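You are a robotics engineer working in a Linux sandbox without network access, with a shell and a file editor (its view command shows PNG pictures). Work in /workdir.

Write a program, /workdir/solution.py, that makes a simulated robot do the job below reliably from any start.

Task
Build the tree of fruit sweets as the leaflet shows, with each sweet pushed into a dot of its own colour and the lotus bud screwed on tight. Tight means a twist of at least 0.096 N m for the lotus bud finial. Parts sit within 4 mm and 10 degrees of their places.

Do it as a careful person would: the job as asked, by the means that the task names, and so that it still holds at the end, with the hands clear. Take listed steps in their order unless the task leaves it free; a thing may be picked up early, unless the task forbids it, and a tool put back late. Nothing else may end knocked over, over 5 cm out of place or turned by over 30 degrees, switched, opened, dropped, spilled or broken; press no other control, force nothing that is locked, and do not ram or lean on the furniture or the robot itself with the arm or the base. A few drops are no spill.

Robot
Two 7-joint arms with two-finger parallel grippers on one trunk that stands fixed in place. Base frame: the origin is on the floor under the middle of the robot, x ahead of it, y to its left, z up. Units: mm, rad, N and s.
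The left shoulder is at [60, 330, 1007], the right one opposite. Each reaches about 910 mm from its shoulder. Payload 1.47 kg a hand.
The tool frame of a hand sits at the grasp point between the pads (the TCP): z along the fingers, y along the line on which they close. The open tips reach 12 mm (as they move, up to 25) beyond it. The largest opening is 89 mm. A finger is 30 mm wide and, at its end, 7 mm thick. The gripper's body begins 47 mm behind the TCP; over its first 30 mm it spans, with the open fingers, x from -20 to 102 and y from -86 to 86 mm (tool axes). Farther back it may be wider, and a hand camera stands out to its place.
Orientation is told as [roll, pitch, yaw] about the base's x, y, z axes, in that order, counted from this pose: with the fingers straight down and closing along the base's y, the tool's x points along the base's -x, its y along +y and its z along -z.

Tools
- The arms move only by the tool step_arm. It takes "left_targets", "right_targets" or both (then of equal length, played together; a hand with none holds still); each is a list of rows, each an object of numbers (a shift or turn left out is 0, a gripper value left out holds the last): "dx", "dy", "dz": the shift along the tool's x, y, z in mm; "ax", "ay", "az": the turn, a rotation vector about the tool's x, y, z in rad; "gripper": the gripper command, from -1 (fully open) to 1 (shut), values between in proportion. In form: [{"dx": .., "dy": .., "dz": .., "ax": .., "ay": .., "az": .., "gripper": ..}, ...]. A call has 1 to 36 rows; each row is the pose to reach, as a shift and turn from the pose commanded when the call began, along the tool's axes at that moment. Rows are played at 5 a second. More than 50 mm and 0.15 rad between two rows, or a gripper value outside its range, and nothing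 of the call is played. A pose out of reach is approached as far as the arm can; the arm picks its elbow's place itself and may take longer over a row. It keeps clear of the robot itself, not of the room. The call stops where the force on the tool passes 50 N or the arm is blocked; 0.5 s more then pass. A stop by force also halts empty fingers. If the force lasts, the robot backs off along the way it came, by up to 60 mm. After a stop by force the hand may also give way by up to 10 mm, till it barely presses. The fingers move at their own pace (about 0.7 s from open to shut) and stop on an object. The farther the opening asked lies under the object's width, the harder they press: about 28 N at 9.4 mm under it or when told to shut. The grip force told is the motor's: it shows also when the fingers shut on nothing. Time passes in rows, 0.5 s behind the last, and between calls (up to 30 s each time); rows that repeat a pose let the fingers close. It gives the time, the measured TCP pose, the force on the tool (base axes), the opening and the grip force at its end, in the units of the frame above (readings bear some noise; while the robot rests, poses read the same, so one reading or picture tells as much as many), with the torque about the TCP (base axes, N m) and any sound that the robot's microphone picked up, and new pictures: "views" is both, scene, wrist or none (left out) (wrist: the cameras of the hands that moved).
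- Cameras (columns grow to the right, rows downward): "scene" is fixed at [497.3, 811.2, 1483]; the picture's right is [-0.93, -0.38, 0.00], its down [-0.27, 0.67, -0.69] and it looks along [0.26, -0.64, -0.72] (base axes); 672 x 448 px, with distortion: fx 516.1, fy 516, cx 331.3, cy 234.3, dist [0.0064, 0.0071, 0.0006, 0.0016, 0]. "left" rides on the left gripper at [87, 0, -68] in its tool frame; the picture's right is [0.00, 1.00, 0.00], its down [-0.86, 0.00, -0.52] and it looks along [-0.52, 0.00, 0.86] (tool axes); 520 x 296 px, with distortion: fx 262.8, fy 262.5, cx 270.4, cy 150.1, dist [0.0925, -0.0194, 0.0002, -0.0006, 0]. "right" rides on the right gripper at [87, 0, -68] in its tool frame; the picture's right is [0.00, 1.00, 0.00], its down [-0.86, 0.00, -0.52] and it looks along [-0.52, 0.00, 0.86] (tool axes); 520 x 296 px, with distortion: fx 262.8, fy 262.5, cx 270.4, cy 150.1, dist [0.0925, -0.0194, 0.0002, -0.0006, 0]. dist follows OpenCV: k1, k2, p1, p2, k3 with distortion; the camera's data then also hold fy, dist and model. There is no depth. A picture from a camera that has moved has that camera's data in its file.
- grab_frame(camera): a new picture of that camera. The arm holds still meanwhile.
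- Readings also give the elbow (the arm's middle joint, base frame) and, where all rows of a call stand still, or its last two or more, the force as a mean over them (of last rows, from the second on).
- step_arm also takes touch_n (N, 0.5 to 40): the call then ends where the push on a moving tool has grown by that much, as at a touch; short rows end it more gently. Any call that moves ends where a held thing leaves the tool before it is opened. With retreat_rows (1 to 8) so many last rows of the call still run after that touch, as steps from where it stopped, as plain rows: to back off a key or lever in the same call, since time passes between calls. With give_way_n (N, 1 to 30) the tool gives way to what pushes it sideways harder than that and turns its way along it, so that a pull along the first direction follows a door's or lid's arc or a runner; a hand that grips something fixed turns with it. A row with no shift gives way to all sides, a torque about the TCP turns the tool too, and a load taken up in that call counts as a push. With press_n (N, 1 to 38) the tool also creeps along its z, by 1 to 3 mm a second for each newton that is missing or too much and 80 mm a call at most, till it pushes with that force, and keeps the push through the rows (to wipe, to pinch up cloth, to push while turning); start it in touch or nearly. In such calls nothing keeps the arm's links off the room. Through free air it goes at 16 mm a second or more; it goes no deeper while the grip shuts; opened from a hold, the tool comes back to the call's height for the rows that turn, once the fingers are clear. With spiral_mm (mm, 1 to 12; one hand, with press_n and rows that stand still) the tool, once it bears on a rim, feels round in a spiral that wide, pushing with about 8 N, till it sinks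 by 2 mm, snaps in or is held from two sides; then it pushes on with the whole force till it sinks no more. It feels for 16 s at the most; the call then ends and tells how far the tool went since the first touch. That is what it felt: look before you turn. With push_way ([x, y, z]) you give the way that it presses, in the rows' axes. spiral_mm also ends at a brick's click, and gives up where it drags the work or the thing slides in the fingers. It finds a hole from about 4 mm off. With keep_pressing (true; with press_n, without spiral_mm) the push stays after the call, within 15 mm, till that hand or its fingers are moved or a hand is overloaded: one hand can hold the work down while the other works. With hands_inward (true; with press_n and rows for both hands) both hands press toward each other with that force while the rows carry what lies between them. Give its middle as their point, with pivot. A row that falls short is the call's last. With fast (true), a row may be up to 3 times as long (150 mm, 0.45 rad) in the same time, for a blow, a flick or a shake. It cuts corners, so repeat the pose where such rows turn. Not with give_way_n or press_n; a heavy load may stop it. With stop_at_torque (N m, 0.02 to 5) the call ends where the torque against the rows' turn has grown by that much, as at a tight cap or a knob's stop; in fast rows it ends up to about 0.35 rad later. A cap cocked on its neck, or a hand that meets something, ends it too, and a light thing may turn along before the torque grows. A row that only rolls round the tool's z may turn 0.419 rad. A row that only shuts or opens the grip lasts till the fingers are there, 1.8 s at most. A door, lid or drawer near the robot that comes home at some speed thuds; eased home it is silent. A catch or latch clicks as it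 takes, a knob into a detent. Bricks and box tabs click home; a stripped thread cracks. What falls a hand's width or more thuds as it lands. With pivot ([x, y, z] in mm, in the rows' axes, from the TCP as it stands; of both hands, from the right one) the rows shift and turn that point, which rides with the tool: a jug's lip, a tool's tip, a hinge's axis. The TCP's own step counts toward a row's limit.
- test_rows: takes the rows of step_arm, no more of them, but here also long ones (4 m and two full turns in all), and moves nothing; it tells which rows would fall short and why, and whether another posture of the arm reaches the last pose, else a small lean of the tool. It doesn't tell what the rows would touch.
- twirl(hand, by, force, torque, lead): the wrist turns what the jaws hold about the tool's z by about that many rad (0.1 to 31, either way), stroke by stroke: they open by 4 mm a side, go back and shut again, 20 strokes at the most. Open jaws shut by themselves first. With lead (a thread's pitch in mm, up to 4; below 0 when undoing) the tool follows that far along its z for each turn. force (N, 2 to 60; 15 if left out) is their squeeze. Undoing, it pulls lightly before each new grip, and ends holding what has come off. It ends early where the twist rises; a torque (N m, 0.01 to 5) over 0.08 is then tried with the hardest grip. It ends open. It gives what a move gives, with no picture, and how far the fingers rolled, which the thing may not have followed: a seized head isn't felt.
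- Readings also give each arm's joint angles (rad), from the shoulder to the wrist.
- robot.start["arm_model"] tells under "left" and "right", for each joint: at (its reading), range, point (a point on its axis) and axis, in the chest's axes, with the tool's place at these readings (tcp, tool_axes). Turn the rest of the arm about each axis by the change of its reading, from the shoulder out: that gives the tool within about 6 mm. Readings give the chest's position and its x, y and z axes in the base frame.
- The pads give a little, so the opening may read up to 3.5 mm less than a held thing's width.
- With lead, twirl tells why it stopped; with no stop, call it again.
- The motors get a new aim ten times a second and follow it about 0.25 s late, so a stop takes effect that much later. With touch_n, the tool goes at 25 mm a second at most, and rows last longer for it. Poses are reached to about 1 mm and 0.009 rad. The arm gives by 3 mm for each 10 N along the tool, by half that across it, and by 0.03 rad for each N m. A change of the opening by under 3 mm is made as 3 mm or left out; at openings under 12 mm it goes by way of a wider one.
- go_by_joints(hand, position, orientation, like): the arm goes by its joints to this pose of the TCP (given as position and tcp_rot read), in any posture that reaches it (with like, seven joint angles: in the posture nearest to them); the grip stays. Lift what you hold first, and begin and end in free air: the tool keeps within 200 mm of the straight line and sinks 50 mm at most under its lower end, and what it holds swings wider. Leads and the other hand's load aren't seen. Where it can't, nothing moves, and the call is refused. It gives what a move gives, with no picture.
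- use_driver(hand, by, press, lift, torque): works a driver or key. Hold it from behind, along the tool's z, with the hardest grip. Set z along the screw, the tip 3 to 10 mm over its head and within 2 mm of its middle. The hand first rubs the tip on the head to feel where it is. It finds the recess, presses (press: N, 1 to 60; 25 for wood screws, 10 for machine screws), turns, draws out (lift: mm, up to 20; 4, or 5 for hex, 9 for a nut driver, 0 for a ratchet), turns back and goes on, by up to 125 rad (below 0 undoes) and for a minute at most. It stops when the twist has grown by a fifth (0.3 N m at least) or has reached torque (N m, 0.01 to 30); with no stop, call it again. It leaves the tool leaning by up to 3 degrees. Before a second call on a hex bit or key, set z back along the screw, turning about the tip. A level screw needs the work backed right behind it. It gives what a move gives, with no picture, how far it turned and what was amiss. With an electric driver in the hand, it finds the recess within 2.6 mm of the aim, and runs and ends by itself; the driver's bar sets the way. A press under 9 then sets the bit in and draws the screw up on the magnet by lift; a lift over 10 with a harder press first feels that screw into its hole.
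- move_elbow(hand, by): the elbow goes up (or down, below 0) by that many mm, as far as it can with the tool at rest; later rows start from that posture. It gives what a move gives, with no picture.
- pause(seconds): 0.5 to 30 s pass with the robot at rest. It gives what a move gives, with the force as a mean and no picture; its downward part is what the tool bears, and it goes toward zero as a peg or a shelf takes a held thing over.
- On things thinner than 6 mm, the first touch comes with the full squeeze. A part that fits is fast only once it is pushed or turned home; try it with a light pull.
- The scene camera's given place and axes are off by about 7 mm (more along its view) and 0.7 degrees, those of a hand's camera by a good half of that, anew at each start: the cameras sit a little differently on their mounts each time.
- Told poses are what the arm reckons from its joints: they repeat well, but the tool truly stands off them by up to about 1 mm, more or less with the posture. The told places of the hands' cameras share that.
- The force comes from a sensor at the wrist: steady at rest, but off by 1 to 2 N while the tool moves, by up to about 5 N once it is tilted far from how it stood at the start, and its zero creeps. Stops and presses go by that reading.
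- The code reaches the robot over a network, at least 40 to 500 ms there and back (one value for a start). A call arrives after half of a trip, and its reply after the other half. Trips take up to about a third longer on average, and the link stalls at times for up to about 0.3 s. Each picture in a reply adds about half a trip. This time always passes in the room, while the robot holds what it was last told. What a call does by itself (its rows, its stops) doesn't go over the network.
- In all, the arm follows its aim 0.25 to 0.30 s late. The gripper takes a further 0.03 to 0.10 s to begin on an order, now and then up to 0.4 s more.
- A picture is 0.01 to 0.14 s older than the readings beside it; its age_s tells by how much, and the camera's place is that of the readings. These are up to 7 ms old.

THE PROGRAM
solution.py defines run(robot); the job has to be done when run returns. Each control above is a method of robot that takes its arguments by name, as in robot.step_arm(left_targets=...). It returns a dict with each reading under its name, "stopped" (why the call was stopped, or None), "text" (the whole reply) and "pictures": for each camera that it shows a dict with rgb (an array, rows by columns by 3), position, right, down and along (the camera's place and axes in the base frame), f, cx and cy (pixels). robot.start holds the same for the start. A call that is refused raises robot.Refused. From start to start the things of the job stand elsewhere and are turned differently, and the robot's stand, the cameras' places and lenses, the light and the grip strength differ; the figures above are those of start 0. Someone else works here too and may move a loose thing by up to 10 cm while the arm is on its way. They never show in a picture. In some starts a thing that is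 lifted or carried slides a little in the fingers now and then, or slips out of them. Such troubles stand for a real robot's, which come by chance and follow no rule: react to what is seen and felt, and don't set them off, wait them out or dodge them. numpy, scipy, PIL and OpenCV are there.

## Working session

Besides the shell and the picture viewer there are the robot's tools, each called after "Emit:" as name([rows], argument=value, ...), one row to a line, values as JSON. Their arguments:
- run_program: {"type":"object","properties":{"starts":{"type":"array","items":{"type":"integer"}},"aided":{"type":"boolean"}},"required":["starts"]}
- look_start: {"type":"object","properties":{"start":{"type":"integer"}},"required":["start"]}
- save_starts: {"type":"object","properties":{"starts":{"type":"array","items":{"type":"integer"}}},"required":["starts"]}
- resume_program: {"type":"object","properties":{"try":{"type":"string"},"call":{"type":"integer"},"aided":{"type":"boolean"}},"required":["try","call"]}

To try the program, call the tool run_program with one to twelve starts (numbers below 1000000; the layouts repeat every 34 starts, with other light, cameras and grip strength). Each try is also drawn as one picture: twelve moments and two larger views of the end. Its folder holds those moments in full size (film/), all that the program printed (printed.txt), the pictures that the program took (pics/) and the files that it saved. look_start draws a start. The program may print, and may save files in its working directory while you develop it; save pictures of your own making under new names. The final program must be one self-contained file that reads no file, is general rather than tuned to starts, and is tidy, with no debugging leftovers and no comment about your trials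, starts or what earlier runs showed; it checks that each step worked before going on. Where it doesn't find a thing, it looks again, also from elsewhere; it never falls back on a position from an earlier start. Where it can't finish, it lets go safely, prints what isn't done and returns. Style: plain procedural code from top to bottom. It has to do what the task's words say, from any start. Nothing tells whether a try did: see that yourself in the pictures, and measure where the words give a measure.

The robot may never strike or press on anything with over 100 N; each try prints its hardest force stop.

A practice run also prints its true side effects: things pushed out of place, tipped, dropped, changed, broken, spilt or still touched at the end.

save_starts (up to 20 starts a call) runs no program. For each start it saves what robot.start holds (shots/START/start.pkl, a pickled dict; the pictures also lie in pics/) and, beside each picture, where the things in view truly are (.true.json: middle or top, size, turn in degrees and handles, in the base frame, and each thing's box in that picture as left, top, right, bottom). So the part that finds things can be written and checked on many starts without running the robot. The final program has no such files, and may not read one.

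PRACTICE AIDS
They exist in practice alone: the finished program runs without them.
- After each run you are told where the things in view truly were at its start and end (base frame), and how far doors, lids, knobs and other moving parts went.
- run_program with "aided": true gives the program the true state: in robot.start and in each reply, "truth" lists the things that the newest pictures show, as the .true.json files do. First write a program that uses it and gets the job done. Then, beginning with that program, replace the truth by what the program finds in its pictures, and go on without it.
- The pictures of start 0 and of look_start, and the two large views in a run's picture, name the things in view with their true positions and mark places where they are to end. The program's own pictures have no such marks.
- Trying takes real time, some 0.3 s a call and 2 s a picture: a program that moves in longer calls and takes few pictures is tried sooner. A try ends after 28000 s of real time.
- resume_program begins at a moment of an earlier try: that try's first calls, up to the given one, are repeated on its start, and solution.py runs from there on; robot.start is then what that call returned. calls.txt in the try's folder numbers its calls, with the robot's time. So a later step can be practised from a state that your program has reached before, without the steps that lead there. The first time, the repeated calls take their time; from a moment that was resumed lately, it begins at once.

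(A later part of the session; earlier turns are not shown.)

```bash
cd /workdir; wc -l src/*.py dev/*.py; cat src/vision.py
```

```text
  128 src/find.py
  395 src/job.py
  103 src/motion.py
  196 src/plan.py
  131 src/vision.py
   54 dev/base.py
    7 dev/build.py
   19 dev/cam.py
   37 dev/col.py
   15 dev/col2.py
   11 dev/data.py
   30 dev/e1.py
   37 dev/e2.py
   33 dev/e3.py
   39 dev/e4.py
   18 dev/e5.py
   18 dev/e6.py
   10 dev/jl.py
   11 dev/lp.py
   44 dev/m1.py
   18 dev/m2.py
   20 dev/m3.py
   19 dev/m4.py
   40 dev/m5.py
   45 dev/m6.py
   23 dev/m7.py
   19 dev/m8.py
   14 dev/m9.py
   12 dev/mont.py
   25 dev/t1.py
   33 dev/t2.py
   16 dev/t3.py
   16 dev/t4.py
   15 dev/t5.py
   33 dev/t6.py
   15 dev/t7.py
   18 dev/t8.py
   29 dev/tr.py
   54 dev/wrap.py
 1800 total
import itertools
from types import SimpleNamespace

import cv2
import numpy as np
from scipy.optimize import least_squares
from scipy.spatial.transform import Rotation

TABLE = 720.0
UP = np.array([0.0, 0.0, 1.0])
THIRD = 2 * np.pi / 3
HUES = {'purple': (-85, -8), 'pink': (-42, -1), 'red': (-1, 19), 'orange': (19, 38), 'yellow': (38, 62),
        'green': (66, 135)}
TINTS = {'purple': (0.55, 0.18, 0.53), 'pink': (1.7, 0.85, 1.15), 'red': (1.2, 0.2, 0.05), 'orange': (1.5, 0.85, 0.1),
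         'yellow': (1.5, 1.2, 0.1), 'green': (0.43, 0.74, 0.12), 'grey': (1.0, 1.0, 1.0)}


def wrap(angle, period=2 * np.pi):
    return (angle + period / 2) % period - period / 2


def distance(a, b):
    return np.linalg.norm(np.asarray(a)[..., :2] - np.asarray(b)[..., :2], axis=-1)


def heading_vector(angle):
    return np.stack([np.cos(angle), np.sin(angle), np.zeros_like(angle)], -1)


def ring(radius, height=0.0, count=48, phase=0.0):
    return radius * heading_vector(phase + np.arange(count) * 2 * np.pi / count) + height * UP


def lathe(profile):
    return np.vstack([ring(radius, height) for height, radius in profile])


def camera(picture, mount):
    u, _, v = np.linalg.svd(np.array([picture['right'], picture['down'], picture['along']], float).T)
    axes = u @ v
    return SimpleNamespace(picture=picture, origin=np.array(picture['position']) + axes @ mount[:3],
                           axes=axes @ Rotation.from_rotvec(mount[3:]).as_matrix())


def project(view, points):
    """Pixels of points in the base frame; what lies behind or far beside the camera lands outside the picture."""
    picture = view.picture
    local = (np.asarray(points, float) - view.origin) @ view.axes
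    depth = np.maximum(local[..., 2], 1e-3)
    x, y = np.clip(local[..., 0] / depth, -1.5, 1.5), np.clip(local[..., 1] / depth, -1.5, 1.5)
    k1, k2, p1, p2, k3 = picture['dist']
    r2 = np.minimum(x * x + y * y, 2.0)
    gain = 1 + r2 * (k1 + r2 * (k2 + r2 * k3))
    return np.stack([picture['f'] * (x * gain + 2 * p1 * x * y + p2 * (r2 + 2 * x * x)) + picture['cx'],
                     picture['fy'] * (y * gain + 2 * p2 * x * y + p1 * (r2 + 2 * y * y)) + picture['cy']], -1)


def well_in_view(view, point, margin=25):
    rows, columns = view.picture['rgb'].shape[:2]
    column, row = project(view, point)
    return margin < column < columns - margin and margin < row < rows - margin


def sample(image, pixels, outside=0.0):
    return cv2.remap(image, pixels.astype(np.float32), None, cv2.INTER_LINEAR, borderValue=(outside,) * 3)


def table_grid(step):
    return np.stack(np.meshgrid(np.arange(480, 980, step), np.arange(-520, 760, step), [0.0], indexing='ij'), -1)[:, :, 0]


def table_white(picture):
    """The colour of the bare grey table in this camera."""
    pixels = project(camera(picture, np.zeros(6)), table_grid(10)[5:40] + TABLE * UP)
    colours = sample(picture['rgb'], pixels).reshape(-1, 3)
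    return np.median(colours[(colours.min(1) > 0.65 * colours.max(1)) & (colours.min(1) > 45)], 0)


def make_view(picture, mount, white):
    view = camera(picture, mount)
    view.rgb = cv2.GaussianBlur((picture['rgb'] / white).astype(np.float32), (0, 0), 0.7)
    hue, saturation, value = cv2.split(cv2.cvtColor(view.rgb, cv2.COLOR_RGB2HSV))
    hue = (hue + 120) % 360 - 120
    vivid = (saturation > 0.3) & (value * saturation > 0.13)
    masks = {name: vivid & (hue >= low) & (hue < high) for name, (low, high) in HUES.items()}
    dusky = value < 0.45 - 0.012 * hue
    masks['purple'] &= dusky | (hue < -42)
    masks['pink'] &= ~dusky
    filled = cv2.morphologyEx(value, cv2.MORPH_CLOSE, np.ones((13, 13), np.uint8))
    masks['hole'] = cv2.dilate(np.uint8((value < 0.7 * filled) & (filled > 0.8)), np.ones((7, 7), np.uint8))
    masks['grey'] = (saturation < 0.3) & (value > 0.4)
    masks['fruit'] = vivid & ~masks['green']
    masks['gold'] = vivid & (hue > 30) & (hue < 62)
    view.masks = {name: mask.astype(np.float32) for name, mask in masks.items()}
    return view


def contrast(inside, outside):
    """Channel weights that tell two colours apart whatever gloss or grey is added to them."""
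    weights = np.subtract(TINTS[inside], TINTS[outside])
    weights -= weights.mean()
    return weights / (weights @ weights)


def outline_shift(view, cloud, weights, span, rough=0.4):
    """How far (pixels) the outline of a convex body lies from that of the cloud; None if it is not clearly seen."""
    field = view.rgb @ np.float32(weights)
    normals = ring(1, count=40)[:, :2]
    pixels = project(view, cloud)
    rim = pixels[(pixels @ normals.T).argmax(0)]
    design = np.c_[normals, np.ones(len(normals))]
    scale = view.picture['f'] / max((cloud.mean(0) - view.origin) @ view.axes[:, 2], 30)
    shift, tolerance = np.zeros(2), 0.5 + rough * scale
    for reach in (span * scale + 2, span * scale / 2 + 2, 1.5 * scale + 2):
        steps = np.arange(-reach, reach, 0.5)
        profiles = sample(field, rim[:, None] + shift + steps[:, None] * normals[:, None], np.nan)
        fall = np.nan_to_num(profiles[:, :-3] - profiles[:, 3:])
        peak = fall.max(1)
        near = abs(np.arange(fall.shape[1]) - fall.argmax(1)[:, None]) < 6
        share = np.maximum(fall - 0.5 * peak[:, None], 0) * near + 1e-9
        offsets = share @ (steps[:-3] + 0.75) / share.sum(1)
        strong = (peak > max(0.05, 0.25 * np.percentile(peak, 75))) & np.isfinite(profiles).all(1)
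        if strong.mean() < 0.6:
            return None
        fit = np.zeros(3)
        for width in (reach, reach / 2, reach / 4 + 0.3, tolerance, tolerance):
            trust = strong / (1 + ((offsets - design @ fit) / width) ** 2) ** 2
            fit = np.linalg.solve(design.T * trust @ design + np.diag([1e-3, 1e-3, 1]), design.T * trust @ offsets)
        shift += fit[:2]
    agree = strong & (abs(offsets - design @ fit) < tolerance)
    return shift if agree.mean() > 0.62 and abs(fit[2]) < 0.8 + 1.2 * scale else None
```

```bash
cd /workdir; cat src/find.py
```

```text
from vision import *
#--
PLATE_HEIGHT, PLATE_RADIUS = 52.0, 67.0
DISC, POST, PEG, DOT = 15.0, 60.0, 13.0, 14.0
TIERS = {
    'large tier': SimpleNamespace(radius=100, post=20, ring=82, phase=0, dots=('yellow', 'red') * 3),
    'medium tier': SimpleNamespace(radius=70, post=20, ring=52.5, phase=np.pi / 6, dots=('orange', 'purple') * 3),
    'small tier': SimpleNamespace(radius=50, post=12.5, ring=34, phase=0, dots=('pink',) * 3)}
SWEETS = {
    'red': SimpleNamespace(name='chilli', waist=10, profile=((3, 7), (6, 8), (12, 8), (20, 7), (30, 4.3), (39, 0.7))),
    'yellow': SimpleNamespace(name='mango', waist=13, profile=((0, 4), (3, 7.5), (8, 9.8), (13, 10.5), (19, 9.8), (27, 6.5), (33, 1))),
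    'orange': SimpleNamespace(name='orange', waist=11, profile=((0, 4), (2, 7.5), (6, 10.8), (11, 12), (16, 10.8), (20, 7.5), (22.5, 3))),
    'purple': SimpleNamespace(name='mangosteen', waist=11.5, profile=((0, 4), (2, 7.7), (6, 11), (11.5, 12.3), (17, 11), (21, 7.5))),
    'pink': SimpleNamespace(name='rose apple', waist=8, profile=((0, 6), (2, 9.3), (7, 10.8), (14, 9.8), (23, 6.8), (28, 2.5)))}
BUD = ((0, 12), (12, 12), (22, 14.3), (35, 9.5), (48, 0.3))
PEDESTAL = ((1, 66.3), (PLATE_HEIGHT, 64.3))
GOLD_ON_GREY = (1.4, 0.0, -0.85)
BLOCK_TOP, PITCH, PIN = 22.0, 44.0, 14.0
HOLES = np.array([(PITCH * i, PITCH * j, BLOCK_TOP) for i in (-1, 0, 1) for j in (-2, -1, 0, 1, 2)])


def place(points, pose):
    """Points of a thing in the base frame; a pose is x, y, z of its foot and its turn about the vertical."""
    return points @ Rotation.from_rotvec(pose[3] * UP).as_matrix().T + pose[:3]


def dots_of(name):
    tier = TIERS[name]
    return ring(tier.ring, DISC, len(tier.dots), tier.phase)


def best_match(view, pattern, height, turns, allowed=None, step=3.0):
    """Score and pose at which a pattern, a list of colours with points at one height, agrees best with a view."""
    grid = table_grid(step)
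    rows, columns = grid.shape[:2]
    maps = [np.pad(sample(view.masks[colour], project(view, grid + (height + points[0, 2]) * UP)), 50)
            for colour, points in pattern]
    best = (0.0, None)
    for turn in turns:
        score = 1.0 if allowed is None else allowed(grid)
        for seen, (_, points) in zip(maps, pattern):
            cells = 50 + np.round(place(points, np.array([0, 0, 0, turn]))[:, :2] / step).astype(int)
            score = score * (0.02 + sum(seen[i:i + rows, j:j + columns] for i, j in cells) / len(cells))
        score = cv2.GaussianBlur(score ** (1 / len(pattern)), (0, 0), 1.0)
        i, j = np.unravel_index(score.argmax(), score.shape)
        if score[i, j] > best[0]:
            best = (score[i, j], np.array([*grid[i, j, :2], height, turn]))
    return best


def pattern_of(job, name):
    """The colours by which a thing is known, and the turns that have to be tried."""
    if name in TIERS:
        tier, count = TIERS[name], len(TIERS[name].dots)
        marks = [(colour, np.vstack([dot + ring(9, count=4) for dot, its in zip(dots_of(name), tier.dots) if its == colour]))
                 for colour in dict.fromkeys(tier.dots)]
        leaf = ring(tier.ring + 6, DISC, count, tier.phase + np.pi / count)
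        return marks + [('green', leaf)], np.arange(-THIRD / 2, THIRD / 2, 6 / tier.ring)
    if name == 'pedestal':
        return [('gold', ring(60, PLATE_HEIGHT, 16)), ('gold', ring(35, PLATE_HEIGHT, 8)), ('gold', ring(60, 0, 16)),
                ('grey', ring(73, PLATE_HEIGHT, 16))], [0.0]
    if name == 'bud':
        return [('gold', ring(5, z, 4)) for z in (8, 22, 34)] + [('grey', ring(32, 22, 12))] * 2, [0.0]
    gaps = np.array([(PITCH * i, PITCH * j, BLOCK_TOP) for i in (-0.5, 0.5) for j in (-1.5, -0.5, 0.5, 1.5)])
    if not job.sweets:
        return [('fruit', (HOLES[:, None] + ring(5, 11, 3)).reshape(-1, 3)), ('grey', gaps)], np.arange(-1.57, 1.57, 0.06)
    kinds = np.array([job.sweets.get(('block', index), 'hole') for index in range(len(HOLES))])
    marks = [(kind, (HOLES[kinds == kind, None] + (ring(0, 0, 1) if kind == 'hole' else ring(5, 11, 3))).reshape(-1, 3)) for kind in set(kinds)]
    return marks + [('grey', gaps)], np.arange(0, 2 * np.pi, 0.05)


def marks_of(job, name):
    """The outlines by which a thing is measured: a point of it, the body round that point, its contrast and roughness."""
    if name in TIERS:
        return [(dot, np.vstack([ring(DOT)] + [lathe(SWEETS[colour].profile)] * ((name, index) in job.sweets)), contrast(colour, 'green'), 0.4)
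                for index, (dot, colour) in enumerate(zip(dots_of(name), TIERS[name].dots))]
    if name == 'block':
        return [(HOLES[index], lathe(SWEETS[colour].profile), contrast(colour, 'grey'), 0.5)
                for (owner, index), colour in job.sweets.items() if owner == 'block']
    if name == 'pedestal':
        return [(PLATE_HEIGHT * UP, lathe(PEDESTAL) - PLATE_HEIGHT * UP, GOLD_ON_GREY, 1.1)]
    return [(22 * UP, lathe(BUD) - 22 * UP, GOLD_ON_GREY, 0.7)]


def sightings(job, view, name, pose, span):
    """Points of a thing with the pixels at which they are seen."""
    seen = []
    for point, body, weights, rough in marks_of(job, name):
        shift = outline_shift(view, body + place(point, pose), weights, span, rough)
        if shift is not None:
            seen.append((point, project(view, place(point, pose)) + shift))
    return seen


def measure(job, view, name, pose):
    """The exact pose of a thing that stands near this pose, and whether enough of the marks in view agree on it."""
    for span in (5, 2.5):
        seen = sightings(job, view, name, pose, span)
        if not seen:
            return pose, False
        points, pixels = map(np.array, zip(*seen))
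        changed = lambda change: pose + [change[0], change[1], 0, change[2] / 100]
        fit = least_squares(lambda change: np.r_[(project(view, place(points, changed(change))) - pixels).ravel(),
                                                 change * [0.02, 0.02, 0.3]], np.zeros(3), loss='soft_l1', f_scale=0.5)
        pose, agreed = changed(fit.x), (np.hypot(*fit.fun[:-3].reshape(-1, 2).T) < 2.5).sum()
    in_view = sum(well_in_view(view, place(point, pose)) for point, *_ in marks_of(job, name))
    return pose, agreed >= (2 if name in TIERS else max(1, 0.45 * in_view))


def peg_turn(view, pose):
    """The turn of the pedestal's three-sided peg, from the edges between its bright top and its dark sides."""
    brightness = np.log(view.rgb.sum(-1) + 0.1)
    along = np.linspace(-6.5, 6.5, 12)
    shifts = np.array([(x, y, 0) for x in np.arange(-2.5, 2.6, 0.5) for y in np.arange(-2.5, 2.6, 0.5)])
    top = pose[:3] + (PLATE_HEIGHT + PEG) * UP + shifts[:, None]
    steps = []
    for turn in np.radians(np.arange(360)):
        edge = top + along[:, None] * heading_vector(turn + np.pi / 2)
        inner, outer = (sample(brightness, project(view, edge - depth * heading_vector(turn))) for depth in (3.7, 5.6))
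        steps.append(np.sort(inner - outer)[:, :9].mean(1))
    score = np.reshape(steps, (3, 120, -1)).sum(0).max(1)
    return wrap(np.radians(score.argmax()), THIRD), score.max()


def sweet_colours(view, pose):
    """For each hole of the block, how much of each colour stands in it."""
    pixels = project(view, place(HOLES, pose)[:, None] + np.vstack([ring(radius, 11, 12) for radius in (3, 6, 9)]))
    return np.stack([sample(view.masks[colour], pixels).mean(1) for colour in SWEETS], 1)
```

```bash
cd /workdir; cat src/plan.py src/motion.py
```

```text
from find import *
#--
SHOULDERS = {'left': np.array([60.0, 330.0, 1007.0]), 'right': np.array([60.0, -330.0, 1007.0])}
BERTHS = {'small tier': 164, 'bud': 138}
ARM_SPAN, WRIST_OFFSET, WRIST_LENGTH = 636.0, 76.0, 247.0


def bearing(hand, point):
    away = point[:3] - SHOULDERS[hand]
    return np.arctan2(away[1], away[0])


def attitude(heading, tilt):
    """Tool axes with the camera's side facing the heading and the fingers leaning that way by the tilt."""
    ahead = heading_vector(heading)
    x, z = ahead * np.cos(tilt) + UP * np.sin(tilt), ahead * np.sin(tilt) - UP * np.cos(tilt)
    return np.column_stack([x, np.cross(z, x), z])


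def stretch(hand, position, axes):
    """How far the wrist has to be from the shoulder for this pose of the tool."""
    x, y, z = (SHOULDERS[hand] - position) @ axes
    return np.hypot(np.hypot(x, y) - WRIST_OFFSET, z + WRIST_LENGTH)


def within_reach(hand, position, heading, tilt):
    """The same pose, drawn toward the shoulder as far as it has to be."""
    back = -heading_vector(bearing(hand, position))
    pull = next((pull for pull in range(0, 400, 4) if stretch(hand, position + pull * back, attitude(heading, tilt)) < ARM_SPAN + 3), 0)
    return position + pull * back, heading, tilt


def tip_length(opening):
    return np.sqrt(55 ** 2 - (opening / 2 - 9) ** 2) - 30


def gripper_hull(opening):
    """Points on the fingers, their links, the palm and the camera, in the tool's axes."""
    side, tip = opening / 2, tip_length(opening)
    boxes = [((-15, 15), (side, side + 7), (tip - 17, tip)), ((-15, 15), (side, side + 11), (tip - 36, tip - 18)),
             ((-17, 17), (side, side + 20), (tip - 48, tip - 46)), ((-20, 20), (8, side + 42), (tip - 68, tip - 62)),
             ((-42, 42), (4, 56), (-78, -77)), ((-48, -47), (4, 45), (-240, -90)), ((55, 103), (4, 46), (-48, -47))]
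    half = np.vstack([list(itertools.product(*[np.linspace(low, high, 1 + int(np.ceil((high - low - 1) / 12))) for low, high in box]))
                      for box in boxes])
    return np.vstack([half, half * [1, -1, 1]])


def solids(job, without=()):
    """Everything on the table as upright cylinders: x, y, radius and top."""
    found = []
    for name, pose in job.things.items():
        if name in without:
            continue
        if name == 'block':
            found += [(x, y, 31, z) for x, y, z in place(HOLES, pose)]
            continue
        if name in TIERS:
            shape = ((TIERS[name].radius, DISC), (TIERS[name].post, POST), (11, POST + PEG))
        else:
            shape = ((PLATE_RADIUS, PLATE_HEIGHT), (11, PLATE_HEIGHT + PEG)) if name == 'pedestal' else ((14.5, 35), (8, 48))
        found += [(*pose[:2], radius, pose[2] + height) for radius, height in shape]
    for spot, colour in job.sweets.items():
        if spot not in without:
            x, y, z = position_of(job, spot)
            found += [(x, y, girth(colour) / 2, z + 20), (x, y, 7, z + SWEETS[colour].profile[-1][0] + 2)]
    return np.array(found)


def position_of(job, spot):
    """Where a sweet stands in a hole of the block or on a dot of a tier."""
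    name, index = spot
    return place((HOLES if name == 'block' else dots_of(name))[index], job.things[name])


def girth(colour):
    return 2 * max(radius for _, radius in SWEETS[colour].profile)


def clearance(points, obstacles, floor):
    """The smallest gap between points and cylinders; those no higher than the floor do not count."""
    obstacles = obstacles[(obstacles[:, 3] > floor + 1) & (distance(obstacles, points[0]) < 280 + obstacles[:, 2])]
    beside = distance(points[:, None], obstacles) - obstacles[:, 2]
    return np.maximum(beside, points[:, 2:] - obstacles[:, 3]).min(initial=50.0)


def hold_point(grasp, tilt):
    """Where the middle of the grasp lies in the tool's axes when the finger tips are as deep as they may be."""
    across = -min(8.0, 25 * np.sin(tilt))
    depth = (grasp.depth - (15 + across) * np.sin(tilt)) / np.cos(tilt)
    return np.array([across, 0.0, tip_length(grasp.width) - depth])


def tool_at(grasp, foot, heading, tilt):
    """The pose of the hand (position, heading, tilt) that holds a thing whose foot is here."""
    return foot[:3] + grasp.height * UP - attitude(heading, tilt) @ hold_point(grasp, tilt), heading, tilt


def pose_cost(hand, grasp, foot, heading, tilt, obstacles):
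    """How awkward it is for a hand to hold a thing whose foot is here."""
    position, axes = tool_at(grasp, foot, heading, tilt)[0], attitude(heading, tilt)
    span = max(stretch(hand, position + rise * UP, axes) for rise in (0, grasp.hover))
    turned = abs(heading - bearing(hand, foot))
    if span > ARM_SPAN or turned > 2.41:
        return np.inf
    gap = clearance(gripper_hull(grasp.opening) @ axes.T + position, obstacles, foot[2] + grasp.height - grasp.depth)
    return 0.25 * turned + 0.02 * max(0, span - ARM_SPAN + 20) + 0.03 * max(0, 7 - gap) ** 2 if gap > -1 else np.inf


def plan_move(hands, grasp, source, target, obstacles, picks=None, turn=None):
    """The hand, tilt and headings that carry a thing best from one foot point to another.

    picks limits the headings at the source; with turn, the thing has to be turned by that much, give or take thirds.
    """
    best = SimpleNamespace(cost=np.inf)
    around = np.arange(-2.4, 2.41, 0.15)
    for tilt, hand in itertools.product(np.arange(0, 1.0, 0.08), hands):
        if 2 * tilt > best.cost:
            break
        starts = bearing(hand, source) + around if picks is None else picks
        costs = sorted((pose_cost(hand, grasp, source, heading, tilt, obstacles), heading) for heading in starts)
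        for cost, pick in costs[:1 if turn is None else 20]:
            if cost + 2 * tilt >= best.cost:
                break
            ends = bearing(hand, target) + around if turn is None else pick + turn + np.arange(-3, 4) * THIRD
            more, put = min((pose_cost(hand, grasp, target, heading, tilt, obstacles), heading) for heading in ends)
            if cost + more + 2 * tilt < best.cost:
                best = SimpleNamespace(cost=cost + more + 2 * tilt, hand=hand, grasp=grasp, tilt=tilt, pick=pick, put=put)
    return best


def sweet_grasp(colour):
    waist = SWEETS[colour].waist
    return SimpleNamespace(height=waist, depth=waist - 2.2, width=girth(colour), opening=girth(colour) + 11, hover=60)


def part_grasp(name):
    if name in TIERS:
        width = 2 * TIERS[name].post
        return SimpleNamespace(height=40.0, depth=19.0, width=width, opening=width + 22, hover=70)
    if name == 'pedestal':
        return SimpleNamespace(height=PLATE_HEIGHT + 7, depth=5.5, width=17.0, opening=38.0, hover=55)
    return SimpleNamespace(height=22.0, depth=14.0, width=28.6, opening=46.0, hover=65)


def footprints(job, without=()):
    """What stands on the table as x, y and radius."""
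    found = [(*pose[:2], radius_of(name)) for name, pose in job.things.items() if name not in ('block', *without)]
    return np.array(found + [(x, y, 31) for x, y, _ in place(HOLES, job.things['block'])])


def radius_of(name):
    return TIERS[name].radius if name in TIERS else PLATE_RADIUS if name == 'pedestal' else 14.5


def room_at(points, prints):
    return (distance(points[..., None, :], prints) - prints[:, 2]).min(-1)


def on_table(job, points, radius):
    """Whether a thing of this radius stands within the part of the table that other things show to be there."""
    prints = footprints(job)
    return ((points[..., 0] - radius > (prints[:, 0] - prints[:, 2]).min()) & (points[..., 0] + radius < prints[:, 0].max() + 40)
            & (abs(points[..., 1] - np.median(prints[:, 1])) < 800) & (points[..., 1] < prints[:, 1].max() + 130)
            & (points[..., 1] > prints[:, 1].min() - 130))


def choose_site(job):
    """A place for the tree that both arms reach, with room to work around it."""
    spots = table_grid(8).reshape(-1, 3) + TABLE * UP
    spots = spots[on_table(job, spots, 55) & (distance(spots, SHOULDERS['left']) < 625)]
    needs = {'large tier': 178, 'medium tier': 190}
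    short = sum(np.maximum(need - distance(spots, job.things[name]), 0) for name, need in needs.items())
    short += np.maximum(134 - room_at(spots, footprints(job, job.things)), 0)
    crowded = sum(distance(spots, job.things[name]) < need for name, need in BERTHS.items())
    way = distance(spots, SHOULDERS['right']) + 0.2 * distance(spots, job.things['pedestal'])
    return spots[(way + 8 * short + 120 * crowded).argmin()]


def choose_berth(job, name, site):
    """A free place near a small part's present one, clear of the tree and of the pedestal's way there."""
    spots = table_grid(8).reshape(-1, 3) + TABLE * UP
    spots = spots[on_table(job, spots, radius_of(name)) & (distance(spots, SHOULDERS['left']) < 680)]
    way = [(*(site + share * (job.things['pedestal'][:3] - site))[:2], PLATE_RADIUS) for share in np.linspace(0, 1, 8)]
    room = room_at(spots, np.vstack([footprints(job, [name]), way, (*site[:2], 100)])) - max(radius_of(name), 30)
    return spots[(distance(spots, job.things[name]) - 20 * np.minimum(room, 22)).argmin()]


def choose_route(job, site):
    """A corner by way of which the pedestal slides to its site, and the least room beside its way."""
    start, prints = job.things['pedestal'][:3], footprints(job, ['pedestal'])
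    corners = table_grid(12).reshape(-1, 3) + TABLE * UP
    corners = corners[on_table(job, corners, 55) & (distance(corners, (start + site) / 2) < 130)]
    share = np.linspace(0.15, 1, 12)[:, None, None]
    room = np.minimum(*[room_at(end + share * (corners - end), prints).min(0) for end in (start, site)]) - PLATE_RADIUS
    best = (np.minimum(room, 15) - 0.05 * (distance(corners, start) + distance(corners, site))).argmax()
    return corners[best], room[best]
from plan import *
#--
HANDS = ('left', 'right')
HANDS_DOWN = np.diag([-1.0, 1.0, -1.0])


class Stuck(Exception):
    """The job cannot go on."""


def tool_pose(job, hand):
    """The measured position and axes of a hand."""
    return (np.array(job.reply[hand + '_position'], float),
            Rotation.from_euler('xyz', job.reply[hand + '_tcp_rot']).as_matrix() @ HANDS_DOWN)


def opening_of(job, hand):
    return job.reply[hand + '_gripper_width']


def force_on(job, hand):
    return np.array(job.reply[hand + '_force'], float)


def aim_of(job, hand):
    """Position, heading and tilt that the hand was last sent to; the last joint tells how far the heading is wound up."""
    position, axes = job.aims[hand]
    wound = bearing(hand, position) + job.reply[hand + '_joint angles'][6] * (1 if hand == 'left' else -1)
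    return position, wound + wrap(np.arctan2(axes[0, 1], -axes[1, 1]) - wound), np.arcsin(axes[2, 0])


def go(job, hand, *stops, step=45.0, opening=None, **options):
    """Moves a hand through poses (position, heading, tilt); False if the move was stopped."""
    path, last = [], aim_of(job, hand)
    for stop in stops:
        turn = np.hypot(stop[1] - last[1], stop[2] - last[2])
        count = int(max(np.linalg.norm(stop[0] - last[0]) / step, turn / 0.13)) + 1
        path += [[a + (b - a) * min(k / count, 1) for a, b in zip(last, stop)] for k in range(1, count + 2)]
        last = stop
    for first in range(0, len(path), 23):
        origin, axes = job.aims[hand]
        rows = []
        for position, heading, tilt in path[first:first + 23]:
            change = np.r_[(position - origin) @ axes, Rotation.from_matrix(axes.T @ attitude(heading, tilt)).as_rotvec()]
            rows.append(dict(zip(('dx', 'dy', 'dz', 'ax', 'ay', 'az'), map(float, change))))
        if opening is not None:
            rows[0]['gripper'] = 1 - 2 * opening / 89
        job.reply = job.robot.step_arm(**{hand + '_targets': rows}, **options)
        reached, turned = tool_pose(job, hand)
        if job.reply['stopped'] or np.linalg.norm(reached - position) > 6:
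            job.aims[hand] = reached, turned
            return False
        sent = attitude(heading, tilt)
        job.aims[hand] = (position + reached) / 2, Rotation.from_matrix([sent, turned]).mean().as_matrix()
    return True


def raised(stop, height):
    return stop[0] + height * UP, stop[1], stop[2]


def grip(job, hand, opening):
    job.reply = job.robot.step_arm(**{hand + '_targets': [{'gripper': 1 - 2 * opening / 89}]})


def travel(job, hand, stop, hanging=0.0, opening=None):
    """Goes up, over everything on the table and down to a pose; hanging is how far a load reaches below the finger tips."""
    other = HANDS[hand == 'left']
    if job.working == other:
        park(job, other)
    job.working = hand
    start = aim_of(job, hand)
    level = max(solids(job)[:, 3].max() + 42 + hanging, min(start[0][2], stop[0][2]))
    if distance(start[0], stop[0]) < 12 and abs(start[1] - stop[1]) < 0.2:
        return go(job, hand, stop, opening=opening)
    corners = [within_reach(hand, *raised(end, level - end[0][2])) for end in (start, stop) if end[0][2] < level - 3]
    return go(job, hand, *corners, stop, opening=opening)


def park(job, hand):
    """Takes a hand back to its own side, out of the other's way, with the elbow up."""
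    side = np.sign(SHOULDERS[hand][1])
    rest = SHOULDERS[hand] + [470, 170 * side, 40]
    if job.working == hand:
        travel(job, hand, (rest, aim_of(job, hand)[1], 0.0))
    heading = bearing(hand, rest)
    job.reply = job.robot.go_by_joints(hand=hand, position=rest.tolist(), orientation=[0.0, 0.0, wrap(heading + np.pi)],
                                       like=[-side * heading, 0.2, 0.0, 1.6, 0.0, 1.4, 0.0])
    job.aims[hand] = tool_pose(job, hand)
    job.working = None


def look(job, name):
    picture = job.robot.grab_frame(camera=name)['pictures'][name]
    return make_view(picture, job.mounts[name], job.whites[name])


def lower(job, hand, stop, slow, touch):
    """Lowers a hand to a pose, the last stretch by feel; gives by how much it stays above it."""
    if aim_of(job, hand)[0][2] > stop[0][2] + slow + 2 and not go(job, hand, raised(stop, slow), step=20):
        return slow
    go(job, hand, stop, step=5 if slow > 22 else 2.5, touch_n=touch)
    return tool_pose(job, hand)[0][2] - stop[0][2]
```

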